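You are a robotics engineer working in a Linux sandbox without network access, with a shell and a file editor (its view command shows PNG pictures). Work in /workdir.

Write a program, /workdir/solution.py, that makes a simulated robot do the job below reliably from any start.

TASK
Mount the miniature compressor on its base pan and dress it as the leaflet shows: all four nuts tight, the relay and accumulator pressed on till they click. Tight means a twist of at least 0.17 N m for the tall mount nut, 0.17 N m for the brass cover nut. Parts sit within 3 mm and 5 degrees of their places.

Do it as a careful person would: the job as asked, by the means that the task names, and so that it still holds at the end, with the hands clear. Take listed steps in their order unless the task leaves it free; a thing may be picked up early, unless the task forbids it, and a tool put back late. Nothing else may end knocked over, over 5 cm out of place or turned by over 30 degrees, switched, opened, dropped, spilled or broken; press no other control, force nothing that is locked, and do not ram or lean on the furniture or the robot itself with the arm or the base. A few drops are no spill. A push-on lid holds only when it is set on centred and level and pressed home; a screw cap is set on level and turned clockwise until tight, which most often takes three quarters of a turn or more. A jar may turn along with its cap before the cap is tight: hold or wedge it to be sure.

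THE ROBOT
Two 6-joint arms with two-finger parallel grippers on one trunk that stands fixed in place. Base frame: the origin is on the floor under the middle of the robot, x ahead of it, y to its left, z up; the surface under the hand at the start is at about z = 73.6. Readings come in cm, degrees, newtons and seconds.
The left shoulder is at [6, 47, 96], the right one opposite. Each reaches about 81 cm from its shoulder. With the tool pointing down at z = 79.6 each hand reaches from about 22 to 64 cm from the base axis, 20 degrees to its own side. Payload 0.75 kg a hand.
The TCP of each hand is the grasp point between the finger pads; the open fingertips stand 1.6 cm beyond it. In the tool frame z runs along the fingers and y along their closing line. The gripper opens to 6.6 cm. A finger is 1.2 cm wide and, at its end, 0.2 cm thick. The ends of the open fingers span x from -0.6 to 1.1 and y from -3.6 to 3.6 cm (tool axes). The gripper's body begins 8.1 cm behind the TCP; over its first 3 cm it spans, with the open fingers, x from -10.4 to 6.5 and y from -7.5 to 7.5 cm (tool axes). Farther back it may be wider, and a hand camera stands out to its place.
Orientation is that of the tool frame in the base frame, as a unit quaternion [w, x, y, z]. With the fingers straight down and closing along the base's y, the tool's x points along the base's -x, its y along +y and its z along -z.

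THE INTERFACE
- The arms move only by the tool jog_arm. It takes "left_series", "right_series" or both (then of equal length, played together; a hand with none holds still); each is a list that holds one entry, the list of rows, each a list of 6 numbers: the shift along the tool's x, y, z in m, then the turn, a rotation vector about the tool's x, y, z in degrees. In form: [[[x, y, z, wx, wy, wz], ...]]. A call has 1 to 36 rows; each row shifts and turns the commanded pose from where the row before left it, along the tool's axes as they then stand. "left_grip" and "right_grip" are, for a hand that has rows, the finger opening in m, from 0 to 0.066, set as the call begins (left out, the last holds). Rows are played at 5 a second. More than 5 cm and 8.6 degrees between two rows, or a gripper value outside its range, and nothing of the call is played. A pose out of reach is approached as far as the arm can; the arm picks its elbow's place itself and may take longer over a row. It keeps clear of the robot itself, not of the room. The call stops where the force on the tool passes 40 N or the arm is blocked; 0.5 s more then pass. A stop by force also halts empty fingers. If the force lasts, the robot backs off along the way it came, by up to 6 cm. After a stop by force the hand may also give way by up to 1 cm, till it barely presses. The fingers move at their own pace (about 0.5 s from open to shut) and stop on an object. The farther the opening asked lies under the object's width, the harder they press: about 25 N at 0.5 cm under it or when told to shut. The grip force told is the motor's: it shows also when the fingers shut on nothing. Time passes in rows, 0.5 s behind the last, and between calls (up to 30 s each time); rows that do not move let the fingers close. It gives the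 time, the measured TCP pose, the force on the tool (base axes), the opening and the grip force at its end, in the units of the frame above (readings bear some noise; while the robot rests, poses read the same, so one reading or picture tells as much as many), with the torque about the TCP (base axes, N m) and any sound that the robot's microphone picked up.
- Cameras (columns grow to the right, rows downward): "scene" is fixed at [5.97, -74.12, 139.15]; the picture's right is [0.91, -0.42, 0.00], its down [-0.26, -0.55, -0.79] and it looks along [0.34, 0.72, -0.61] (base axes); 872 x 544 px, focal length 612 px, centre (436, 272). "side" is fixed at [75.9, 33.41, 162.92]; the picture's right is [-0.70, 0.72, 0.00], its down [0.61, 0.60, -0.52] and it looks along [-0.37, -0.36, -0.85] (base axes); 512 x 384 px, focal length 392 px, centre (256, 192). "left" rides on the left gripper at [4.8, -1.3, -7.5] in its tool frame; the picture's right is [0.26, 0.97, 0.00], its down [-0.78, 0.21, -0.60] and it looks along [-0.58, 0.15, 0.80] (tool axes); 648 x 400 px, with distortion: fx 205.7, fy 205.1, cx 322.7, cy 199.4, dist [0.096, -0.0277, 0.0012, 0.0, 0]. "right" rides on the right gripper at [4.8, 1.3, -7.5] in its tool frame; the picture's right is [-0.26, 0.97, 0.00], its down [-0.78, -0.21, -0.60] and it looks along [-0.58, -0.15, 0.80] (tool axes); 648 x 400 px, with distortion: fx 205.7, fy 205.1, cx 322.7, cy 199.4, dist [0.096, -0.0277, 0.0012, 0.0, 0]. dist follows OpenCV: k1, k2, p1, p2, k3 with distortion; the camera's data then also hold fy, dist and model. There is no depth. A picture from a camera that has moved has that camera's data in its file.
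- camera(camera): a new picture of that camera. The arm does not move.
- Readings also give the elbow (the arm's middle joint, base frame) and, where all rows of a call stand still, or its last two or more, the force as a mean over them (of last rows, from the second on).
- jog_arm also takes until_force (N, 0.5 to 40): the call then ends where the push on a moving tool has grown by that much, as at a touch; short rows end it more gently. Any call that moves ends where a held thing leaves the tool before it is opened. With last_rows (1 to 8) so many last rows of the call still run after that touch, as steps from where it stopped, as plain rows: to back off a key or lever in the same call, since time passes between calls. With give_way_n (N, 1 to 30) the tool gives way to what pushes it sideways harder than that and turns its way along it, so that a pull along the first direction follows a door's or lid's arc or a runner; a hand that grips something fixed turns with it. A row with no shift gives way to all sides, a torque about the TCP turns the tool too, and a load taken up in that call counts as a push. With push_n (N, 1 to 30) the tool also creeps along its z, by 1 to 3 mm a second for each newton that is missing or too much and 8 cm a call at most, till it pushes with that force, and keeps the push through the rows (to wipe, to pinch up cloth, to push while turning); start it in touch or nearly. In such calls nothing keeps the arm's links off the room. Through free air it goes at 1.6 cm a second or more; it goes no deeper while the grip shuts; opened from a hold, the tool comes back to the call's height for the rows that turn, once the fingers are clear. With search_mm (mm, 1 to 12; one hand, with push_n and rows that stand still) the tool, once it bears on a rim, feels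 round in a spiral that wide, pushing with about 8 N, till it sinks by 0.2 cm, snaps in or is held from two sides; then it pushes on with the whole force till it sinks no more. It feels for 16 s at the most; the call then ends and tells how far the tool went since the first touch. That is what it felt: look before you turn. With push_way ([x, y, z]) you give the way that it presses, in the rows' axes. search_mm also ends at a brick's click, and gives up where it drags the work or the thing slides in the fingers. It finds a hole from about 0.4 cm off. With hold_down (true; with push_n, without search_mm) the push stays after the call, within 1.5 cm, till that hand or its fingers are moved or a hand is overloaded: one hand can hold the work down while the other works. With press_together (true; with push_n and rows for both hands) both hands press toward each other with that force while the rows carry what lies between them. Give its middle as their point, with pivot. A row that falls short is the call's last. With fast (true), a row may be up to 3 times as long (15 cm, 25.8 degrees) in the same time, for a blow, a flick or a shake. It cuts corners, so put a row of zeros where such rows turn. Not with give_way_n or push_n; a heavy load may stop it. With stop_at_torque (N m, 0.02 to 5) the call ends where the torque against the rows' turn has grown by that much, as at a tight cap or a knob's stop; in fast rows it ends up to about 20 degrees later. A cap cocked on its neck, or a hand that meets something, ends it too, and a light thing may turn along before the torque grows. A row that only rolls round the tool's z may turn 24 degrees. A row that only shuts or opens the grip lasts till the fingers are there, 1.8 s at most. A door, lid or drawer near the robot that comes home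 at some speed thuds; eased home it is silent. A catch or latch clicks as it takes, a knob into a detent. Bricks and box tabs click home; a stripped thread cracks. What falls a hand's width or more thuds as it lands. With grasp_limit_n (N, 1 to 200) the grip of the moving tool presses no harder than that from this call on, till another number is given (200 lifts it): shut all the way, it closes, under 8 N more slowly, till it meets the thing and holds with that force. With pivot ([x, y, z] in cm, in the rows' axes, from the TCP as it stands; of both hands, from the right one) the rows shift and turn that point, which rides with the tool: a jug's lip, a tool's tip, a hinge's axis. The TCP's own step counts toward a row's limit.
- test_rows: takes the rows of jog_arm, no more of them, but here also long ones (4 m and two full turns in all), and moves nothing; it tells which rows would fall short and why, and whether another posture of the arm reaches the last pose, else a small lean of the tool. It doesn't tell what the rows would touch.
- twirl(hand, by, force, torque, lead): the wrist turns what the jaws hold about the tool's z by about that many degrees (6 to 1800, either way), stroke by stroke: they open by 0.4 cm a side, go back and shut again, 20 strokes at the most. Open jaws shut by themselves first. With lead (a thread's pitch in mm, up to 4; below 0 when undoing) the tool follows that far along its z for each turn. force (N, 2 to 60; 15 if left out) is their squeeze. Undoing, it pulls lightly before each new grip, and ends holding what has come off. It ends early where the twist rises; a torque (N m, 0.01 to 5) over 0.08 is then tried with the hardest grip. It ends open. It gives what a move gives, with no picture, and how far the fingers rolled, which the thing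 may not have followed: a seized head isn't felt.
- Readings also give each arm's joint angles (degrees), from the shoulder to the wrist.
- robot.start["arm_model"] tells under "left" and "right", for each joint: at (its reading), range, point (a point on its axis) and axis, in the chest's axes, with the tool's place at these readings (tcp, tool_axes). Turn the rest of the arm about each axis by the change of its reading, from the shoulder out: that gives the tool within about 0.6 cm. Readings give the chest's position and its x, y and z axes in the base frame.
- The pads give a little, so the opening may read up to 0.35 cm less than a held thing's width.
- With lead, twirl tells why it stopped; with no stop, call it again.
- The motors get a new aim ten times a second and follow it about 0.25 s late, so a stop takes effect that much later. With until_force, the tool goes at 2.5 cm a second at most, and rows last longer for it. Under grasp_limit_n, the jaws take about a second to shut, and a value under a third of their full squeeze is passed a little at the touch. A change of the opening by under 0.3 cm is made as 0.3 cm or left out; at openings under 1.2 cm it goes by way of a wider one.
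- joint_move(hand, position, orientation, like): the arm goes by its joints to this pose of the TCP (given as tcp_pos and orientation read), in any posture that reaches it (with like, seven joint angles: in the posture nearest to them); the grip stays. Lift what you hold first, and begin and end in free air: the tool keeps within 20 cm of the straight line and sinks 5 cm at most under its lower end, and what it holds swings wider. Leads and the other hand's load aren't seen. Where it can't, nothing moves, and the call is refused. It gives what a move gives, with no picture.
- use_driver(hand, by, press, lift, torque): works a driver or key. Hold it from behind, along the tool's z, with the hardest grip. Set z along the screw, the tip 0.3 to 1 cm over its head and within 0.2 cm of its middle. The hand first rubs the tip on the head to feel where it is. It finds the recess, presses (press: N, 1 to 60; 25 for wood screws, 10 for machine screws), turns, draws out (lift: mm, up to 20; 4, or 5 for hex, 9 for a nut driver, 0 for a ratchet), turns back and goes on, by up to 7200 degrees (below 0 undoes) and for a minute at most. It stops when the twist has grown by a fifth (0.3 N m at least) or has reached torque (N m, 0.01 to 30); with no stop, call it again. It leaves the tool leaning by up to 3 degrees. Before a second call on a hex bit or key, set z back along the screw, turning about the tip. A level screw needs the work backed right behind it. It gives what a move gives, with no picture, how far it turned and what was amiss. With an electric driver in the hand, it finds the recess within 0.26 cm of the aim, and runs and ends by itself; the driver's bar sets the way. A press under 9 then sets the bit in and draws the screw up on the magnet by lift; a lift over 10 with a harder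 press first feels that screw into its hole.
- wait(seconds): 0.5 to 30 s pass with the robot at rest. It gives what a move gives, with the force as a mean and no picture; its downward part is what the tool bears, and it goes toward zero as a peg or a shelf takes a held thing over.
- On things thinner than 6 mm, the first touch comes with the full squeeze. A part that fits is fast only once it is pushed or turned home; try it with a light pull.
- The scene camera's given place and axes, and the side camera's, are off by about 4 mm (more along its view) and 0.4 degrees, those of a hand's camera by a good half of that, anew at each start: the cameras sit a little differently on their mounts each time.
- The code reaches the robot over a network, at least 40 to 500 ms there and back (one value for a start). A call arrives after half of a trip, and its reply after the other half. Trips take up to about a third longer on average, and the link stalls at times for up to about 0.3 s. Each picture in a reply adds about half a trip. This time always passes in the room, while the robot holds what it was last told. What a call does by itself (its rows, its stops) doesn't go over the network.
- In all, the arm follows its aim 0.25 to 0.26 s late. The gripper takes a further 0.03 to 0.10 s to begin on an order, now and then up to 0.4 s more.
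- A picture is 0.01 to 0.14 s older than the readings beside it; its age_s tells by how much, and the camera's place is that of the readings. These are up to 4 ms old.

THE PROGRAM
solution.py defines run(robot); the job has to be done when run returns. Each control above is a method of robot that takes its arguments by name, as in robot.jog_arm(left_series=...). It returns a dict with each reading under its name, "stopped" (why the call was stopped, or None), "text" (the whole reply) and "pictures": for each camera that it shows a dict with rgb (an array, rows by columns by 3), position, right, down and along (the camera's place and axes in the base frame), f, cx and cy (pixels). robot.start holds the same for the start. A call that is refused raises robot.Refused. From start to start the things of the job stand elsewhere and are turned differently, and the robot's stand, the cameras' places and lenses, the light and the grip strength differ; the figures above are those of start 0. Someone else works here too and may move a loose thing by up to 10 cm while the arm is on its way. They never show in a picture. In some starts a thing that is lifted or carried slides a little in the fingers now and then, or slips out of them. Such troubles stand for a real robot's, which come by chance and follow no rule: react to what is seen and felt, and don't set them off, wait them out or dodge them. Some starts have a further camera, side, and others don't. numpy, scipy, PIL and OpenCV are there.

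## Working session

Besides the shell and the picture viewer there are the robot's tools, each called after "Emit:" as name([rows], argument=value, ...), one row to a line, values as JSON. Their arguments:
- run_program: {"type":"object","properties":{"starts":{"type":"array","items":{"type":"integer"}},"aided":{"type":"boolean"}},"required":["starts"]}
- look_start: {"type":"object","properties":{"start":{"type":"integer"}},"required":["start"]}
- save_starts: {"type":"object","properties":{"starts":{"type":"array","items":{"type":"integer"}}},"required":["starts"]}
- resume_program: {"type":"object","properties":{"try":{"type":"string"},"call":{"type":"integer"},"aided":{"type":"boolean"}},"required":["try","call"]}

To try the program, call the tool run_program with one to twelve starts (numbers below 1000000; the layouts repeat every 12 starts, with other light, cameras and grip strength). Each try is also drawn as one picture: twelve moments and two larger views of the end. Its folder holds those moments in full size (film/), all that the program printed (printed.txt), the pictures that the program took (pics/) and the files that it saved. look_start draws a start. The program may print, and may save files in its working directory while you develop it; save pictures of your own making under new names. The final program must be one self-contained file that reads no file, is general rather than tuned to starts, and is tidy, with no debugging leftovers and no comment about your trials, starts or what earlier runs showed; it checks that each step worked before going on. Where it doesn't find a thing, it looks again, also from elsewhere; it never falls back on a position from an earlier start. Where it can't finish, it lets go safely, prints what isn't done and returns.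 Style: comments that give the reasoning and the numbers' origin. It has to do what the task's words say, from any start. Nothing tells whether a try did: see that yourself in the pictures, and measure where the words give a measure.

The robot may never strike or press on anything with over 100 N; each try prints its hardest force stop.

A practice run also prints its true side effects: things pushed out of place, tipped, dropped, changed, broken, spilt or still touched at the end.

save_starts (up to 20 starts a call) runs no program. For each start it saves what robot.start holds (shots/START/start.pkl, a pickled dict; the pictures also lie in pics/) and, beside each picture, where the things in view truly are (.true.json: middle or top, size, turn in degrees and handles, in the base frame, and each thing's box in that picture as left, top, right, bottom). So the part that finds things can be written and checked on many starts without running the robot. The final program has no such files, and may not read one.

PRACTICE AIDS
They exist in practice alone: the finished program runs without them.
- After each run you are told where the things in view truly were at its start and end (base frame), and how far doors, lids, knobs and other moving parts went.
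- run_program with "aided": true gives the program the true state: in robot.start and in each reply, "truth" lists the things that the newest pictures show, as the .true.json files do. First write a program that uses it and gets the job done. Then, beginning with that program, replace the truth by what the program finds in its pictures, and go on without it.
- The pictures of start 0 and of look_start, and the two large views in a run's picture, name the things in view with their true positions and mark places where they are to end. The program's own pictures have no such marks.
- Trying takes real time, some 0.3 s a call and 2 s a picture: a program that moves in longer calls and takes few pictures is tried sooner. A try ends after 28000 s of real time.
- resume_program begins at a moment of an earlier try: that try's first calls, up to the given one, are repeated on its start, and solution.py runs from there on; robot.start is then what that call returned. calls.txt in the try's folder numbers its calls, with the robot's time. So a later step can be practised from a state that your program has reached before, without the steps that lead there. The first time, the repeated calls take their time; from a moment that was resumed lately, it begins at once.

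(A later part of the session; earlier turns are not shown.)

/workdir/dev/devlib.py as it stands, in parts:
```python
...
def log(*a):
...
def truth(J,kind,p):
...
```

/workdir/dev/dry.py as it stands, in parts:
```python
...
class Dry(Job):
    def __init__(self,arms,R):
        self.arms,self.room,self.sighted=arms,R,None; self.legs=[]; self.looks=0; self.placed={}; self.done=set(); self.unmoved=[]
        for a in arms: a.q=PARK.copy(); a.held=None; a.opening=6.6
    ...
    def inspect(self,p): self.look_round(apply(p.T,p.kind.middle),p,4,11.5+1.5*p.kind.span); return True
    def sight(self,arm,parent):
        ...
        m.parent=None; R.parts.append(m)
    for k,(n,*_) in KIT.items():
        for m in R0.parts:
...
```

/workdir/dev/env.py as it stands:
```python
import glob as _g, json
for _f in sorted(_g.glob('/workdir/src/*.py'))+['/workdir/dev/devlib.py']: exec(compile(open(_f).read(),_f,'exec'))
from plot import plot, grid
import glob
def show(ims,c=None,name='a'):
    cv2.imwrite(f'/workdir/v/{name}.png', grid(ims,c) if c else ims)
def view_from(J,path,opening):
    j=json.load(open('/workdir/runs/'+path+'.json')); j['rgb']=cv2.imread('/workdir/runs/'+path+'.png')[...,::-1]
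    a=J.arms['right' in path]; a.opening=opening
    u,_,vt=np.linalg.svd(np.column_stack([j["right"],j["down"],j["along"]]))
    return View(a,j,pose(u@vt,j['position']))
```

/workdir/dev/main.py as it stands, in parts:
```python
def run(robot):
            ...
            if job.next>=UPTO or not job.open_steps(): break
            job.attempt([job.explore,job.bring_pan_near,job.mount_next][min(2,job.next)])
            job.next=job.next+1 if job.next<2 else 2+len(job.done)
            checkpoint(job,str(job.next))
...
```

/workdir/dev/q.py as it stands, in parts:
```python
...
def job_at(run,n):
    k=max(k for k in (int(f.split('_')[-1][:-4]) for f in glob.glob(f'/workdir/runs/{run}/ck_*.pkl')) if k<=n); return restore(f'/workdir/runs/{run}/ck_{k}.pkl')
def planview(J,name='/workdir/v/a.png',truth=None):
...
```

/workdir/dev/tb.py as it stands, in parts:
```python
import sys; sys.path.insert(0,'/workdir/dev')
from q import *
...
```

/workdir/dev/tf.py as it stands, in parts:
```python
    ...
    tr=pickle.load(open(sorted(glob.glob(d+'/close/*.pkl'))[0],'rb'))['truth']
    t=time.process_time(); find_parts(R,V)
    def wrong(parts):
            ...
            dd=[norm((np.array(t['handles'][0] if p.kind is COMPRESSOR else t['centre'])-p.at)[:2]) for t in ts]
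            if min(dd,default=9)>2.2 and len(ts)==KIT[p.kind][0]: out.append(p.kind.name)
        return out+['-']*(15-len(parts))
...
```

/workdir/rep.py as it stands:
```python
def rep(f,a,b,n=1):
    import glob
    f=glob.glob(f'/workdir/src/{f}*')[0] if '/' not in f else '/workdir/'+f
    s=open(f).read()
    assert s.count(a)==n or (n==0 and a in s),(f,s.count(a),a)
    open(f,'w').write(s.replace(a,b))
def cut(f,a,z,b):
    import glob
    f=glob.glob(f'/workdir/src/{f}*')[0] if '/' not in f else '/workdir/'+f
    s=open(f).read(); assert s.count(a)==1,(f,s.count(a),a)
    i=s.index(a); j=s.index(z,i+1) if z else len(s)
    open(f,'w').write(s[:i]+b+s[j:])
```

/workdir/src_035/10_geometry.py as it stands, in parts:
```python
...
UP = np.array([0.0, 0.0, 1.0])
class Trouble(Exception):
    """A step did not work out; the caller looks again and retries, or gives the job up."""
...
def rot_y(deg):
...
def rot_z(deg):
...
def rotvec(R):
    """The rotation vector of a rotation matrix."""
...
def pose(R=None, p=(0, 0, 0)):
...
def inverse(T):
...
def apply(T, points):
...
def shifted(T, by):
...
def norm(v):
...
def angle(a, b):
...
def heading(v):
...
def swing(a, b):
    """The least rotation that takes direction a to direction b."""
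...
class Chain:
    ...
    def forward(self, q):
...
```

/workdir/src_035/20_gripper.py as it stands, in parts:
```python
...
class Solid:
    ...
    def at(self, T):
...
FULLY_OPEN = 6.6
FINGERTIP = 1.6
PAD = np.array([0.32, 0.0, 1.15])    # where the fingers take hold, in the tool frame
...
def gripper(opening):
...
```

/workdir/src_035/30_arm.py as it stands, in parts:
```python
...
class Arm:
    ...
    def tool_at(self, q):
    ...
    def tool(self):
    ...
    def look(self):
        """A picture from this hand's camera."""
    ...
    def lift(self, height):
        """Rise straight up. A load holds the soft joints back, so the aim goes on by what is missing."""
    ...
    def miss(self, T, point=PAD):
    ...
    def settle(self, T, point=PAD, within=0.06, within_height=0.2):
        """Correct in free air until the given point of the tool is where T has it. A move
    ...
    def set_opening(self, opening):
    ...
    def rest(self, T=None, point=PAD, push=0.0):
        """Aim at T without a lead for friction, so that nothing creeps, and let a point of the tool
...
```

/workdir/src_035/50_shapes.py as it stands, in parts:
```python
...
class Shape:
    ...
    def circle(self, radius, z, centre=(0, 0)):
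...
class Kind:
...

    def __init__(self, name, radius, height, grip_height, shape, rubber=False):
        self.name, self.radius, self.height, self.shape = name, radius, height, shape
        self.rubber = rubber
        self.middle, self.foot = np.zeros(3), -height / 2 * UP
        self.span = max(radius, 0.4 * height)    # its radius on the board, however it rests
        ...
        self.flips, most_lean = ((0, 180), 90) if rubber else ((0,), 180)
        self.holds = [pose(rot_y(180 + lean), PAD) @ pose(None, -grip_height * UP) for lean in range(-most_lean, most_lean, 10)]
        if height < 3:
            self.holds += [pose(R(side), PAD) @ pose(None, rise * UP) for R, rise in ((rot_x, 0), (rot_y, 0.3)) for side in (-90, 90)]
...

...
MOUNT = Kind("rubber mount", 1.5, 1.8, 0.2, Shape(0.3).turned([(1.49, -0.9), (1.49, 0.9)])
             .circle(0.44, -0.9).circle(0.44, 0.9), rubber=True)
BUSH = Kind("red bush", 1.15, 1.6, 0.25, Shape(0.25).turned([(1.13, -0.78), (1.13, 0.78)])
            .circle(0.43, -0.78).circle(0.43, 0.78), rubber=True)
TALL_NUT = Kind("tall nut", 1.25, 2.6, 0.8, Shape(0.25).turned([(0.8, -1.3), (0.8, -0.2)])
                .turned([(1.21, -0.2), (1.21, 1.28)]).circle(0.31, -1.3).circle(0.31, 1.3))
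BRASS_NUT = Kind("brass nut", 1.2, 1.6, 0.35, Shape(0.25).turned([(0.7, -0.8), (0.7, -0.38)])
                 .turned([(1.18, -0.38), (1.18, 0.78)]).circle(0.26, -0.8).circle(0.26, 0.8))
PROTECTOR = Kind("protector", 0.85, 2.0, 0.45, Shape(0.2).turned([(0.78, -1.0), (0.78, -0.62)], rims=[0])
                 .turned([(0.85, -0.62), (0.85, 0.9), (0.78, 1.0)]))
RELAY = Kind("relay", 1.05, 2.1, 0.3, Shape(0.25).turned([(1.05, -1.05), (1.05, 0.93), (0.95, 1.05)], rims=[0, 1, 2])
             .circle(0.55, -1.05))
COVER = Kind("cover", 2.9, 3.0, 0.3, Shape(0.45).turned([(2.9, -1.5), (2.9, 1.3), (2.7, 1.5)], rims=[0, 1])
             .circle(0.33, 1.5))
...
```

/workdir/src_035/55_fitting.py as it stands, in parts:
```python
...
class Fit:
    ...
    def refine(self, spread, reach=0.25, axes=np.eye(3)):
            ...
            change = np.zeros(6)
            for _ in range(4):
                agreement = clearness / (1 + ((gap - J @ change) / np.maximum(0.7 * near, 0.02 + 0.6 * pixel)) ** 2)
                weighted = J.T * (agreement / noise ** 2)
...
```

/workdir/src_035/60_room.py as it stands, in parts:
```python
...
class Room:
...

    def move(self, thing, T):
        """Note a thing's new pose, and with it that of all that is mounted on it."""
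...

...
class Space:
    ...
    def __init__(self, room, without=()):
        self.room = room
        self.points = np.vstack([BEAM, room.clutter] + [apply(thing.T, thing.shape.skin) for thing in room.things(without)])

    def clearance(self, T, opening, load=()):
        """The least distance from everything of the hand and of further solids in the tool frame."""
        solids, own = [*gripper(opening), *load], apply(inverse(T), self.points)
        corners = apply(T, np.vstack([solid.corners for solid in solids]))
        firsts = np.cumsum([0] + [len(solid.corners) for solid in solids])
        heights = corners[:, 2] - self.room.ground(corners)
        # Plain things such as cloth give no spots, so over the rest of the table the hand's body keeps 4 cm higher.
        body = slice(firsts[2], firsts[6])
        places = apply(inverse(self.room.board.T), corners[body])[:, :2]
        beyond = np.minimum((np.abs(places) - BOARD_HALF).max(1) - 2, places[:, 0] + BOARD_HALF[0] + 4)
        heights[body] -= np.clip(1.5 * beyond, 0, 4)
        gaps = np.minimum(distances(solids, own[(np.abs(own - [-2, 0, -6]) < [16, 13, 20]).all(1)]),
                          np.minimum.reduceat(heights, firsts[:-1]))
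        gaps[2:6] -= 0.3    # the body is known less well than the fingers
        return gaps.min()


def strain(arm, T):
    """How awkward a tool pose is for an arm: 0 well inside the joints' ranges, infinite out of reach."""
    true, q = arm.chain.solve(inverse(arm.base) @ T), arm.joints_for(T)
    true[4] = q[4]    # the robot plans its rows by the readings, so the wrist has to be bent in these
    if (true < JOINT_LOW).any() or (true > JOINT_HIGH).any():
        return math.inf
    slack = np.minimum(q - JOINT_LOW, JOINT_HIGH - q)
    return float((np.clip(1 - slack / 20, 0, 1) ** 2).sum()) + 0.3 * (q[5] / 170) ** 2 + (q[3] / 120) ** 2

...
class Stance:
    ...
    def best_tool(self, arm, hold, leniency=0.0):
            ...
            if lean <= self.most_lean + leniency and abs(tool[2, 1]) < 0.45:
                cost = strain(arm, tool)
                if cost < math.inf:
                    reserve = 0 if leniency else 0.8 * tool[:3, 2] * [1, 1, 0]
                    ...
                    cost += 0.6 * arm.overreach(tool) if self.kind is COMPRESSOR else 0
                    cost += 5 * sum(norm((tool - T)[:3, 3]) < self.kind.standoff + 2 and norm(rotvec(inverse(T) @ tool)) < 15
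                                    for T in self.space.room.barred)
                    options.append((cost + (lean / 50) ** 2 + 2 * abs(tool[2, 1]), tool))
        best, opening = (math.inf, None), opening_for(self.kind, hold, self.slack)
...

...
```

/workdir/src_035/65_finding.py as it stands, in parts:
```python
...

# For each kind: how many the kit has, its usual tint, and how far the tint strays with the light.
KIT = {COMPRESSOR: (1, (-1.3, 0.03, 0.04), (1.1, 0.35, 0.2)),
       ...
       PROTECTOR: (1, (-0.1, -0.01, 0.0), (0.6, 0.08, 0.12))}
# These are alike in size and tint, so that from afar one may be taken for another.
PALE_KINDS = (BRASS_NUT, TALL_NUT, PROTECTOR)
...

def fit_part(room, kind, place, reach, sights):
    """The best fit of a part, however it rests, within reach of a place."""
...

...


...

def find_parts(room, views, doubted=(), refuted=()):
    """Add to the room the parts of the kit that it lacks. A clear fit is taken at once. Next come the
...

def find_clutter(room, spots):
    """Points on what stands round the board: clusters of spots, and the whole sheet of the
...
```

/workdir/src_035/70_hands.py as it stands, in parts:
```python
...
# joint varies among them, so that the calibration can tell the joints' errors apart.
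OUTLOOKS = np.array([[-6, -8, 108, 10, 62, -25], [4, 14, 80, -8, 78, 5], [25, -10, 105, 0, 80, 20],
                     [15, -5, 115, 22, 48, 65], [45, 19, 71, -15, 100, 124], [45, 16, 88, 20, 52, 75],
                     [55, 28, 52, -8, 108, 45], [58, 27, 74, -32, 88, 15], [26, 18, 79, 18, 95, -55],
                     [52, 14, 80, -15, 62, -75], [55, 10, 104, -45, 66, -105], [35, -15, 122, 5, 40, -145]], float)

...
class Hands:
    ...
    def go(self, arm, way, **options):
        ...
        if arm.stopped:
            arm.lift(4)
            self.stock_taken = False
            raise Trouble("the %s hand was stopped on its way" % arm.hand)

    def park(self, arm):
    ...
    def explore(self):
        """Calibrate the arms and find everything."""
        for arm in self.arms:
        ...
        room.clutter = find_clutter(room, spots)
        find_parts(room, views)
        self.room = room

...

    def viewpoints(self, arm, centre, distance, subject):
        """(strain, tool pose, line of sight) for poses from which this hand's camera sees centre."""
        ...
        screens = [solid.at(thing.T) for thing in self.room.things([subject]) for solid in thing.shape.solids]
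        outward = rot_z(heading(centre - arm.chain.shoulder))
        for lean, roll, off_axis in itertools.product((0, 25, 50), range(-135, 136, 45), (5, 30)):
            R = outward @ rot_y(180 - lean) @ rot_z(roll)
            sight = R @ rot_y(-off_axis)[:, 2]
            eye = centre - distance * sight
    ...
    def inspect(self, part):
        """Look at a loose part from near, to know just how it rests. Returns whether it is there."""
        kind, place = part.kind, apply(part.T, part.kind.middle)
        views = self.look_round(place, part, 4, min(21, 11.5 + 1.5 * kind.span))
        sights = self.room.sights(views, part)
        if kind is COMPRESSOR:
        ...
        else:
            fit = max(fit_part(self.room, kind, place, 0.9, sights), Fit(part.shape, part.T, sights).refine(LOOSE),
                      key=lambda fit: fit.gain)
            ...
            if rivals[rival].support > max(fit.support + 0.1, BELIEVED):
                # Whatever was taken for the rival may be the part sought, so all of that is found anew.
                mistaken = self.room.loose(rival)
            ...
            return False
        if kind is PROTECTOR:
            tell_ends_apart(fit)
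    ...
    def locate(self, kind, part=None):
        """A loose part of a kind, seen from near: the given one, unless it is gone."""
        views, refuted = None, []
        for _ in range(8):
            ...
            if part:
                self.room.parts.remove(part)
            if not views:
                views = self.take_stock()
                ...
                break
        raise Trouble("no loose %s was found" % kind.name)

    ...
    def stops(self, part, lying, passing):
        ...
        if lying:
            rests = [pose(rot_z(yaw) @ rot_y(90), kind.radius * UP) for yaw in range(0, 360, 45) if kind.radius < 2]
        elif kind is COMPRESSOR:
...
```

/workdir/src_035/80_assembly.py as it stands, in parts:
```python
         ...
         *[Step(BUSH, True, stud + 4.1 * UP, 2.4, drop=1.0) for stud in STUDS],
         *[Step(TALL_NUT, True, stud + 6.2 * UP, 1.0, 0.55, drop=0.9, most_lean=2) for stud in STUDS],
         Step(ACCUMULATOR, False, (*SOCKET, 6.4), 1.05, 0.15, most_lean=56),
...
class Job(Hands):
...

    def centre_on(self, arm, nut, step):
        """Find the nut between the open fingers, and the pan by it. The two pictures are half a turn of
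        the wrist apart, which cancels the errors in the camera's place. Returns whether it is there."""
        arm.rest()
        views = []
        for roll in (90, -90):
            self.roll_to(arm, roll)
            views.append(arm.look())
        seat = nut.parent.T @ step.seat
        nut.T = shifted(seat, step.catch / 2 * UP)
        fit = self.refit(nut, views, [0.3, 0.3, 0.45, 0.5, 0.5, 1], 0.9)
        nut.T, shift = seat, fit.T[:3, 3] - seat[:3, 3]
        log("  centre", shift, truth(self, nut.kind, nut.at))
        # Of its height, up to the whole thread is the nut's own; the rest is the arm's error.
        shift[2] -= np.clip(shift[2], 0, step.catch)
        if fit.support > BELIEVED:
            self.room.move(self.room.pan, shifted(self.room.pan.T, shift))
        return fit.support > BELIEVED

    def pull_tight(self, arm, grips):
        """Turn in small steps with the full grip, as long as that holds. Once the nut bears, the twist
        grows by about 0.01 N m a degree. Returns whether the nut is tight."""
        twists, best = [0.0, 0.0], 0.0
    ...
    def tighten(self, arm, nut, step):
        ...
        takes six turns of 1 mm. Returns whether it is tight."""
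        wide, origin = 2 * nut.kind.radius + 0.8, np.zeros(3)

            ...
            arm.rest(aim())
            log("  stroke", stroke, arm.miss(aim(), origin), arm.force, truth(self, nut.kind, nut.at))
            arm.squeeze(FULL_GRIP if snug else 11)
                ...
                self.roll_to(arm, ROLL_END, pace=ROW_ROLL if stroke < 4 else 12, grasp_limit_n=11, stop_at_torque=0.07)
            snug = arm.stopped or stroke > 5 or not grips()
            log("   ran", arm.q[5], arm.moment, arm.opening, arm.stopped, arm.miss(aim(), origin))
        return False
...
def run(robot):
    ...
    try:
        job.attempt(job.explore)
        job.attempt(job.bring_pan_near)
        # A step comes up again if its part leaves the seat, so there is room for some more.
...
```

```bash
cd /workdir && grep -h "^TROUBLE" runs/03[345]_start*/log.txt | cut -c1-70 | sort | uniq -c | sort -rn | head -50; cat > /tmp/e.py <<'E'
from rep import *
# finding
cut('65','def find_parts(','def find_clutter(','''def find_parts(room, views, trusted=math.inf, doubted=()):
    """Whatever may be a part that the room lacks, the likeliest first. Fits with more than the trusted
    gain are added to the room as they come, which saves searching on. The doubted parts, which these
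    views merely fail to show where they last were, rank as faint fits."""
    blobs, fits = find_blobs(room, views), []
    # A bush that is moved off its stud may stay on the compressor's foot, too high to make a blob.
    blobs += [(apply(part.T, 0.6 * foot + UP), np.array(TINTS[BUSH][0]))
              for part in room.parts if part.kind is COMPRESSOR and part.parent for foot in FEET]
    for kinds in [[kind] for kind in TINTS if kind not in PALE_KINDS] + [PALE_KINDS]:
        for kind, (place, tint) in itertools.product(kinds, blobs):
            if room.lacks(kind) and (np.abs(tint - TINTS[kind][0]) < TINTS[kind][1]).all() and not room.taken(place, 0.2):
                fit = recognise(room, kind, place, views)
                part = Thing(kind.shape, fit.T, kind)
                if len(fit.sights) >= 2 and fit.support > 0.15:
                    fits.append((fit.gain / math.sqrt(fit.count), fit.gain, part))
                if len(fit.sights) >= 4 and fit.support > 0.5 and fit.gain > trusted:
                    room.admit(part)
        for _, gain, part in sorted(fits, key=lambda option: -option[0]):
            if gain > trusted:
                room.admit(part)
    return [part for *_, part in sorted(fits + [(1.0, part) for part in doubted], key=lambda option: -option[0])]


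''')
cut('65','# For each kind: how many','# These are alike','''# For each kind, the most distinct first: its usual tint, and how far that strays with the light.
TINTS = {COMPRESSOR: ((-1.3, 0.03, 0.04), (1.1, 0.35, 0.2)),
         BUSH: ((-0.7, 0.71, -0.09), (0.6, 0.3, 0.2)),
         RELAY: ((-0.5, -0.35, 0.57), (0.6, 0.3, 0.25)),
         ACCUMULATOR: ((-1.2, 0.02, 0.08), (0.8, 0.2, 0.16)),
         MOUNT: ((-1.3, 0.02, 0.08), (0.8, 0.2, 0.16)),
         COVER: ((-0.6, -0.05, 0.09), (0.9, 0.1, 0.14)),
         BRASS_NUT: ((-0.35, 0.08, -0.5), (0.8, 0.2, 0.4)),
         TALL_NUT: ((-0.4, -0.05, 0.03), (0.8, 0.1, 0.16)),
         PROTECTOR: ((-0.1, -0.01, 0.0), (0.6, 0.08, 0.12))}
''')
rep('50','''        self.rubber = rubber
''','''        self.count, self.rubber = count, rubber
''')
rep('50','shape, rubber=False):','shape, count=1, rubber=False):')
rep('50','.circle(0.44, 0.9), rubber=True)','.circle(0.44, 0.9), count=3, rubber=True)')
rep('50','.circle(0.43, 0.78), rubber=True)','.circle(0.43, 0.78), count=3, rubber=True)')
rep('50','.circle(0.31, 1.3))','.circle(0.31, 1.3), count=3)')
rep('50','''        self.holds = [pose(rot_y(180 + lean), PAD) @ pose(None, -grip_height * UP) for lean in range(-most_lean, most_lean, 10)]
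''','''        # Upside down, a part is gripped 9 mm above the ground at least, to leave the fingertips room.
        grips = {lean: grip_height if abs(lean) <= 90 else min(grip_height, height / 2 - 0.9)
                 for lean in range(-most_lean, most_lean, 10)}
        self.holds = [pose(rot_y(180 + lean), PAD) @ pose(None, -grip * UP) for lean, grip in grips.items()]
''')
rep('60','''    def move(self, thing, T):''','''    def lacks(self, kind):
        return sum(part.kind is kind for part in self.parts) < kind.count

    def admit(self, part):
        """Add a part, if the kit lacks it and its place is free. Returns whether that is so."""
        welcome = self.lacks(part.kind) and not self.taken(apply(part.T, part.kind.middle), 0.3)
        if welcome:
            self.parts.append(part)
        return welcome

    def forget(self, *parts):
        self.parts = [part for part in self.parts if part not in parts]

    def mishaps(self, tool, within):
        """How often a hand has failed to get to about this pose."""
        return sum(norm((tool - T)[:3, 3]) < within and norm(rotvec(inverse(T) @ tool)) < 15 for T in self.barred)

    def move(self, thing, T):''')
cut('60','                    cost += 5 * sum(norm(','                    options.append','''                    cost += 5 * self.space.room.mishaps(tool, self.kind.standoff + 2)
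''')
rep('70','''[[-6, -8, 108, 10, 62, -25], [4, 14, 80, -8, 78, 5], [25, -10, 105, 0, 80, 20],
                     [15, -5, 115, 22, 48, 65], [45, 19, 71, -15, 100, 124], [45, 16, 88, 20, 52, 75],
                     [55, 28, 52, -8, 108, 45], [58, 27, 74, -32, 88, 15], [26, 18, 79, 18, 95, -55],
                     [52, 14, 80, -15, 62, -75], [55, 10, 104, -45, 66, -105], [35, -15, 122, 5, 40, -145]], float)''',
'''[[-6, -8, 108, 10, 62, -25], [1, -5, 114, 11, 96, 6], [4, 14, 80, -8, 78, 5],
                     [25, -10, 105, 0, 80, 20], [15, -5, 115, 22, 48, 65], [30, -11, 120, 4, 50, 145],
                     [45, 19, 71, -15, 100, 124], [45, 16, 88, 20, 52, 75], [55, 28, 52, -8, 108, 45],
                     [58, 27, 74, -32, 88, 15], [26, 18, 79, 18, 95, -55], [52, 14, 80, -15, 62, -75],
                     [55, 10, 104, -45, 66, -105], [35, -15, 122, 5, 40, -145], [18, -5, 114, -4, 99, -66]], float)''')
rep('70','''            arm.lift(4)
            self.stock_taken = False
''','''            arm.lift(4)
            self.room.barred.append(arm.tool_at(way[-1]))
            self.stock_taken = False
''')
rep('70','''        """Calibrate the arms and find everything."""''','''        """Calibrate the arms and find the kit. Returns what may be the parts that are not clearly seen."""''')
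cut('70','''        find_parts(room, views)
''','    def viewpoints(','''        self.room = room
        return find_parts(room, views, trusted=20)

    def complete_kit(self, candidates):
        """Look from near at the likeliest of what may be a lacking part, till none is lacking."""
        self.stock_taken = False
        for _ in range(12):
            part = next(filter(self.room.admit, candidates), None)
            if part:
                candidates.remove(part)
                self.inspect(part)
        self.stock_taken = True

    def take_stock(self):
        """Look over the table again, and find anew whatever is no longer in its place."""
        room = self.room
        for arm in self.arms:
            self.park(arm)
        views = self.survey()
        fit = self.refit(room.pan, views, [1, 1, 0.05, 0.1, 0.1, 3], 1.5)
        room.move(room.pan, (fit if fit.support > BELIEVED else find_pan(room, views)).T)
        doubted = [part for part in room.loose() if Fit(part.shape, part.T, nearest_sights(room, part.kind, part.at, views, part))
                   .refine(LOOSE).support < BELIEVED]
        log("DOUBTED", [part.kind.name for part in doubted])
        room.forget(*doubted)
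        self.complete_kit(find_parts(room, views, doubted=doubted))

''')
rep('70','''        outward = rot_z(heading(centre - arm.chain.shoulder))
''','''        outward = rot_z(heading(centre - arm.chain.shoulder))
        # While a part is unaccounted for, the hand keeps higher than any that lies about.
        margin = 1.5 if self.stock_taken else 3.5
''')
rep('70','''            cost = strain(arm, tool)
            if (cost < math.inf and sight[2] < -0.45 and space.clearance(tool, FULLY_OPEN) > 1.5''','''            cost = strain(arm, tool) + 20 * self.room.mishaps(tool, 3)
            if (cost < math.inf and sight[2] < -0.45 and space.clearance(tool, FULLY_OPEN) > margin''')
rep('70','''        """Look at a loose part from near, to know just how it rests. Returns whether it is there."""
        kind, place = part.kind, apply(part.T, part.kind.middle)''','''        """Look at a loose part from near, to know just how it rests. Returns whether it is there; if
        not, it is forgotten."""
        room, kind, place = self.room, part.kind, apply(part.T, part.kind.middle)''')
rep('70','sights = self.room.sights(views, part)','sights = room.sights(views, part)')
rep('70','fit_part(self.room,','fit_part(room,',2)
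cut('70','                # Whatever was taken for the rival','        if kind is PROTECTOR:','''                # If that makes one too many of the rival's kind, all of them are to be found anew.
                room.forget(part, *([] if room.lacks(rival) else room.loose(rival)))
                room.admit(Thing(rival.shape, rivals[rival].T, rival))
                return False
        # Chrome mirrors the board and shows few of its edges, so they are counted rather than their share.
        if fit.gain < 11:
            room.forget(part)
            return False
''')
cut('70','        views, refuted = None, []','        raise Trouble("no loose','''        for looks_left in (2, 1, 0):
            if part not in self.room.parts:
                part = min(self.room.loose(kind), key=lambda part: norm(part.at - self.room.pan.at), default=None)
            if part and self.inspect(part):
                return part
            if looks_left:
                self.take_stock()
''')
rep('70','            self.room.parts.remove(part)\n','            self.room.forget(part)\n')
rep('80','        job.attempt(job.explore)\n','        job.attempt(job.complete_kit, job.attempt(job.explore))\n')
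rep('dev/main.py','            job.attempt([job.explore,job.bring_pan_near,job.mount_next][min(2,job.next)])\n','''            r=job.attempt([job.explore,job.bring_pan_near,job.mount_next][min(2,job.next)])
            if job.next==0: log('LACKING',[k.name for k in TINTS if job.room.lacks(k)]); job.attempt(job.complete_kit,r)
''')
# tightening
rep('80','most_lean=2) for stud in STUDS],','most_lean=2) for stud in STUDS[::-1]],')
cut('80','    def centre_on(','    def pull_tight(','''    def centre_on(self, arm, nut, step):
        """Find the nut between the open fingers, and the pan by it. The two pictures are half a turn of
        the wrist apart, which cancels the errors in the camera's place. Returns how proud of its seat the
        nut stands, or None if it is not there."""
        arm.rest()
        views = []
        for roll in (90, -90):
            self.roll_to(arm, roll)
            views.append(arm.look())
        seat = nut.parent.T @ step.seat
        nut.T = shifted(seat, step.catch / 2 * UP)
        fit = self.refit(nut, views, [0.3, 0.3, 0.45, 0.5, 0.5, 1], 0.9)
        nut.T, shift = seat, fit.T[:3, 3] - seat[:3, 3]
        log("  centre", shift, truth(self, nut.kind, nut.at))
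        if fit.support < BELIEVED:
            return None
        # Of its height, up to the whole thread is the nut's own; the rest is the arm's error.
        proud = np.clip(shift[2], 0, step.catch)
        self.room.move(self.room.pan, shifted(self.room.pan.T, shift - proud * UP))
        return proud

''')
cut('80','        wide, origin = 2 * nut.kind.radius + 0.8','            log("  stroke"','''        wide, origin, proud = 2 * nut.kind.radius + 0.8, np.zeros(3), step.catch

        def aim(rise=0.0):
            # The fingertips reach only 8 mm down the nut, so that the gripper's slide swings clear of the centre stud.
            R = arm.tool[:3, :3]
            return pose(swing(R[:, 2], -nut.axis) @ R, nut.at + (nut.kind.height / 2 + proud + FINGERTIP - 0.8 + rise) * UP)

        def gets_to_nut():
            # The hand may sink as its joints' leads are taken off, and is then raised again.
            for _ in range(3):
                if not arm.settle(aim(), origin, 0.12, 0.25):
                    return False
                arm.rest(aim())
                if abs(arm.miss(aim(), origin)[2]) < 0.3:
                    break
            return True

        def grips():
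            return abs(arm.opening + 0.1 - 2 * nut.kind.radius) < 0.3 and norm(arm.miss(aim(), origin)[:2]) < 0.4

        if norm(arm.miss(aim(), origin)) > 3:
            self.travel(arm, pose(rot_z(heading(nut.at - arm.chain.shoulder)) @ rot_y(180), aim(1.8)[:3, 3]))
        snug = False
        for stroke in range(14):
            arm.set_opening(wide)
            proud = max(0.0, proud - 0.09)
            if stroke == 0 or snug:
                proud = self.centre_on(arm, nut, step) if arm.settle(aim(0.6), origin, 0.2, 0.4) else None
            self.roll_to(arm, -ROLL_END)
            if proud is None or not gets_to_nut():
                return False
''')
rep('dev/tf.py','KIT[p.kind][0]','p.kind.count'); rep('dev/tf.py','find_parts(R,V)','[R.admit(p) for p in find_parts(R,V,20)]')
rep('dev/dry.py','for k,(n,*_) in KIT.items():','for k,n in [(k,k.count) for k in TINTS]:')
rep('dev/dry.py','self.looks=0;','self.looks=0; self.stock_taken=True;')
E
PYTHONPATH=. python3 /tmp/e.py && ./mk && grep -n "KIT" src/* dev/*.py | head
```

```text
      7 TROUBLE the tall nut does not go into its seat 
      6 TROUBLE the fingers cannot get at the rubber mount 
      5 TROUBLE the right hand was stopped on its way 
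      5 TROUBLE the fingers cannot get at the tall nut 
      5 TROUBLE no loose protector was found 
      4 TROUBLE the pan could not be drawn into reach 
      4 TROUBLE the left hand was stopped on its way 
      4 TROUBLE the fingers cannot get at the red bush 
      4 TROUBLE no loose accumulator was found 
      3 TROUBLE there is no free way for the right hand 
      3 TROUBLE the rubber mount is not where it was 
      3 TROUBLE no loose brass nut was found 
      2 TROUBLE the tall nut is not in the fingers 
      2 TROUBLE the seat of the tall nut is not where it was 
      2 TROUBLE the relay does not sit in its place 
      2 TROUBLE the red bush is not where it was 
      1 TROUBLE the tall nut is not where it was 
      1 TROUBLE the tall nut has turned in the fingers 
      1 TROUBLE the tall nut has slid in the fingers 
      1 TROUBLE the tall nut does not take the thread 
      1 TROUBLE the tall nut does not sit in its place 
      1 TROUBLE the seat of the rubber mount is not where it was 
      1 TROUBLE the rubber mount does not go into its seat 
      1 TROUBLE the right hand does not get to its grip 
      1 TROUBLE the relay is not where it was 
      1 TROUBLE the red bush has left its seat 
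      1 TROUBLE the red bush does not sit in its place 
      1 TROUBLE the protector does not sit in its place 
      1 TROUBLE the compressor does not sit in the fingers as it should 
      1 TROUBLE the brass nut is not in the fingers 
      1 TROUBLE the brass nut does not sit in its place 
      1 TROUBLE the accumulator is not where it was 
      1 TROUBLE the accumulator does not sit in the fingers as it should 
      1 TROUBLE the accumulator does not sit in its place 
      1 TROUBLE no loose compressor was found 
      1 TROUBLE list.remove(x): x not in list Traceback (most recent call last
```

```bash
cd /workdir && cat > /tmp/e.py <<'E'
from rep import *
rep('60','    for _ in range(3):\n        for stop in stops:','    for _ in range(4):\n        for stop in stops:')
rep('80','''            proud = max(0.0, proud - 0.09)
            if stroke == 0 or snug:
                proud = self.centre_on(arm, nut, step) if arm.settle(aim(0.6), origin, 0.2, 0.4) else None
            self.roll_to(arm, -ROLL_END)
            if proud is None or not gets_to_nut():
                return False
''','''            if stroke == 0 or snug:
                seen = self.centre_on(arm, nut, step) if arm.settle(aim(0.6), origin, 0.2, 0.4) else None
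                if seen is None:
                    return False
                proud = min(proud, seen)
            self.roll_to(arm, -ROLL_END)
            if not gets_to_nut():
                return False
''')
rep('80','''            snug = arm.stopped or stroke > 5 or not grips()
''','''            snug, proud = arm.stopped or stroke > 5 or not grips(), max(0.0, proud - 0.09)
''')
E
PYTHONPATH=. python3 /tmp/e.py && ./mk && cat dev/q.py dev/tl.py | head -80; cat > dev/troute.py <<'E'
import sys; sys.path.insert(0,'/workdir/dev')
from q import *
import time
S.LOG=open('/tmp/troute.txt','w')
run=sys.argv[1]; ks=sorted(int(f.split('_')[-1][:-4]) for f in glob.glob(f'/workdir/runs/{run}/ck_*')); 
for step in [STEPS[i] for i in (7,11,12,13,14,10)]:
  for tilt in (180,90):
    J=job_at(run,ks[1+STEPS.index(step)]); R=J.room; k=step.kind
    if (tilt==90 and k is COVER) or (tilt==180 and k is ACCUMULATOR): continue
    p=R.loose(k)[0]; g=R.ground(p.at); p.T=pose(R.board.T[:3,:3]@rot_z(40)@rot_y(tilt),[*p.at[:2],g+(k.height/2 if tilt==180 else k.radius)])
    parent=R.pan if step.on_pan else next(x for x in R.parts if x.kind is COMPRESSOR)
    out=[]; t=time.process_time()
    for _ in range(8):
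        goal=J.goal(step,p,parent); leg=J.next_leg(p,[goal])
        if not leg: out.append('NONE'); break
        out.append(f'{leg[1].hand[0]}{angle(leg[3].T[:3,2],UP):.0f}')
        if leg[3] is goal: break
        p.T=leg[3].T; p.stopovers.append(p.T)
    print(k.name,tilt,out,round(time.process_time()-t),flush=True)
E
cd dev; python3 troute.py 035_start48 & python3 troute.py 035_start53; wait
```

```text
import sys,json; sys.path.insert(0,'/workdir')
import solution as S
from solution import *
def told(run,n,hand):
    j=json.load(open(f'/workdir/runs/{run}/pics/{n:03d}_{hand}.json'))
    u,_,vt=np.linalg.svd(np.column_stack([j['right'],j['down'],j['along']])); return pose(u@vt,j['position']),j
def view(J,run,n,hand,opening):
    arm=J.arms[HANDS.index(hand)]; T,j=told(run,n,hand); j['rgb']=cv2.imread(f'/workdir/runs/{run}/pics/{n:03d}_{hand}.png')[...,::-1]; arm.opening=opening
    return View(arm,j,T)
import glob,re,os
@functools.lru_cache(None)
def picmap(run):
    calls=[int(l.split()[0]) for l in open(f'/workdir/runs/{run}/calls.txt') if 'camera' in l]
    pics=sorted((int(os.path.basename(f).split('_')[0]),os.path.basename(f).split('_')[1][:-4]) for f in glob.glob(f'/workdir/runs/{run}/pics/*.png') if not os.path.basename(f).startswith('000'))
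    assert len(calls)==len(pics),(len(calls),len(pics))
    return dict(zip(calls,pics))
def cview(J,run,n,opening):
    k,h=picmap(run)[n]; return view(J,run,k,h,opening)
def lines(run):
    n=0
    for l in open(f'/workdir/runs/{run}/log.txt'):
        m=re.match(r'\s+# (\d+) ',l)
        if m: n=int(m[1]); w=float(re.search(r' w (\S+)',l)[1])
        elif n: yield n,w,l.strip()
def nums(s): return [np.array([float(x) for x in v.replace(',',' ').split()]) for v in re.findall(r'\[([^\]]*)\]',s)]
def job_at(run,n):
    k=max(k for k in (int(f.split('_')[-1][:-4]) for f in glob.glob(f'/workdir/runs/{run}/ck_*.pkl')) if k<=n); return restore(f'/workdir/runs/{run}/ck_{k}.pkl')
def planview(J,name='/workdir/v/a.png',truth=None):
    R=J.room; im=np.full((560,900,3),255,np.uint8); Bi=inverse(R.board.T); P=lambda p:(lambda p:(int(470-p[1]*9),int(220-p[0]*9)))(apply(Bi,p))
    for th in R.things():
        for p in apply(th.T,th.shape.skin): cv2.circle(im,P(p),1,(0,0,0) if not th.kind else (0,0,200),-1)
        if th.kind: cv2.putText(im,th.kind.name[:3],P(th.at),0,0.5,(200,0,0))
    for p in [*R.clutter,*R.lane]: cv2.circle(im,P(p),1,(0,160,0),-1)
    for t in truth or []: cv2.drawMarker(im,P(np.array(t['centre'])),(255,0,255),1,8)
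    for a in J.arms:
        for r in (57,68): cv2.circle(im,P(a.chain.shoulder),int(r*9),(255,150,0))
    cv2.imwrite(name,im)
from env import *
import lay,env
NAMES={'mount nut':TALL_NUT,'rubber mount':MOUNT,'bush':BUSH,'relay':RELAY,'brass':BRASS_NUT,'protector':PROTECTOR,'terminal':COVER,'miniature':COMPRESSOR,'accum':ACCUMULATOR}
def case(s):
    arms,V,D=load_views(f'../runs/009_start{s}/views.pkl')
    R=Room(); B,P=pickle.load(open(f'bp{s}.pkl','rb')); R.board=Thing(BOARD,B); R.pan=Thing(PAN,P)
    S=list(lay.things(s).values())
    b=[t for t in S if 'board' in t['name']]; p=[t for t in S if 'base pan' in t['name']]
    Rz=rot_z(heading(B[:3,0]))
    TB=pose(Rz,b[0]['centre'][:2]+[b[0]['foot_top_z'][0]+.9]) if b else pose(Rz,p[0]['centre'][:2]+[p[0]['foot_top_z'][0]])@pose(None,[-3.9,-1.5,0])
    T=[(k,apply(B@inverse(TB),t['handles'][0][:2]+[t['foot_top_z'][0]] if k is COMPRESSOR else t['centre']),t['tilt']) for t in S for n,k in NAMES.items() if n in t['name']]
    return arms,V,D['spots'],R,T
tall nut 180 ['l90', 'r0', 'r0'] 9
tall nut 90 ['l0', 'r0', 'r0'] 2
tall nut 180 ['l90', 'l90', 'l0', 'l1'] 12
tall nut 90 ['l0', 'l1'] 1
protector 180 ['r90', 'l0', 'l0'] 8
protector 90 ['r0', 'l0', 'l0'] 2
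protector 180 ['r180', 'r90', 'r0', 'r0'] 17
relay 180 ['l90', 'l90', 'l0', 'l0'] 12
protector 90 ['NONE'] 9
relay 90 ['l90', 'l0', 'l0'] 6
cover 180 ['NONE'] 2
relay 180 ['l90', 'l0', 'r0'] 9
relay 90 ['l90', 'l0', 'r0'] 6
cover 180 ['NONE'] 3
brass nut 180 ['l90', 'l90', 'l0', 'l0'] 13
brass nut 90 ['l90', 'l0', 'l0'] 6
accumulator 90 ['r1'] 0
brass nut 180 ['r180', 'r90', 'r0', 'r0'] 16
brass nut 90 ['r90', 'r0', 'r0'] 6
accumulator 90 ['r0'] 0
```

```bash
cd /workdir && cat > /tmp/e.py <<'E'
from rep import *
rep('70',' for yaw in range(0, 360, 45) if kind.radius < 2]',' for yaw in range(0, 360, 45) if kind is not COMPRESSOR]')
E
PYTHONPATH=. python3 /tmp/e.py && ./mk && cat > dev/tmpb.py <<'E'
import sys; sys.path.insert(0,'/workdir/dev')
from q import *
J=job_at('035_start48',200); a=J.arms[1]
qs=[PARK,*OUTLOOKS,PARK]
for x,y in zip(qs,qs[1:]):
    C=np.vstack([apply(a.chain.forward(q),s.corners) for q in joint_line(x,y) for s in gripper(6.6)])
    print(y,len(joint_line(x,y)),C.min(0),C.max(0))
E
cd dev; python3 tmpb.py; (python3 dry.py 0 1 2 3 > /tmp/d1.txt 2>&1 & python3 dry.py 4 5 6 7 > /tmp/d2.txt 2>&1; wait); cut -c1-60 /tmp/d1.txt /tmp/d2.txt; grep -o "TROUBLE.*" /tmp/d1.txt /tmp/d2.txt
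```

```text
[ -6.  -8. 108.  10.  62. -25.] 9 [ 27.27 -59.66 100.71] [ 51.99 -40.54 131.72]
[  1.  -5. 114.  11.  96.   6.] 9 [ 26.12 -56.8   96.55] [ 51.76 -36.56 125.13]
[ 4. 14. 80. -8. 78.  5.] 11 [ 27.11 -53.08  96.95] [ 62.29 -36.66 125.36]
[ 25. -10. 105.   0.  80.  20.] 10 [ 27.81 -52.04 100.16] [ 61.45 -25.82 127.36]
[ 15.  -5. 115.  22.  48.  65.] 9 [ 28.32 -48.06  95.64] [ 48.88 -25.24 126.88]
[ 30. -11. 120.   4.  50. 145.] 14 [ 25.08 -47.91  95.64] [ 48.17 -23.23 121.07]
[ 45.  19.  71. -15. 100. 124.] 15 [ 25.42 -42.6   96.3 ] [ 46.86 -10.04 126.6 ]
[45. 16. 88. 20. 52. 75.] 12 [ 29.93 -29.47  95.63] [ 48.49  -3.23 126.15]
[ 55.  28.  52.  -8. 108.  45.] 14 [ 27.56 -21.91  95.79] [ 48.82  -0.82 128.69]
[ 58.  27.  74. -32.  88.  15.] 8 [ 26.6 -17.8  94.3] [ 46.99   2.14 127.9 ]
[ 26.  18.  79.  18.  95. -55.] 13 [ 27.6  -32.15  94.18] [ 51.06   1.44 123.29]
[ 52.  14.  80. -15.  62. -75.] 11 [ 25.53 -31.35  97.63] [ 50.79  -0.59 126.12]
[  55.   10.  104.  -45.   66. -105.] 8 [ 21.17 -26.54  94.94] [ 44.63  -1.49 125.32]
[  35.  -15.  122.    5.   40. -145.] 12 [ 18.92 -36.67  94.8 ] [ 41.54 -11.18 122.58]
[ 18.  -5. 114.  -4.  99. -66.] 14 [ 19.01 -46.53  95.21] [ 41.22 -20.   122.47]
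[-10. -15. 100.   0.  95.   0.] 12 [ 23.92 -59.92  96.68] [ 46.8  -26.9  132.16]
L0 cpu 50 legs 29 looks 144 cov:r0>0 [DRAW 1.2 r [-9. -9.  2
L1 cpu 64 legs 36 looks 152 acc:r29>30L bra:r1>1 [DRAW 4.0 r
L2 cpu 53 legs 33 looks 144 cov:r0>0 bra:r0>0 [DRAW 1.2 r [-
L3 cpu 47 legs 31 looks 140 cov:r6>11 [DRAW 0.9 r [-9. -1.  
L4 cpu 34 legs 25 looks 104 nut:r0>0 [DRAW 1.6 r [-9. -7.  2
L5 cpu 66 legs 33 looks 148 cov:r40>40 bra:r0>0L pro:r1>1 [D
L6 cpu 51 legs 27 looks 128 rel:r0>0 pro:r0>0 [DRAW 3.0 r [ 
L7 cpu 38 legs 23 looks 100 mou:r20>20! mou:r13>20! mou:l3>2
```

```bash
cd /workdir && ./mk && rm -rf src_038 && cp -r src src_038 && df -h /workdir | tail -1 && du -sh runs
```

```text
/dev/vda        252G   13G   69G  16% /
12G	runs
```

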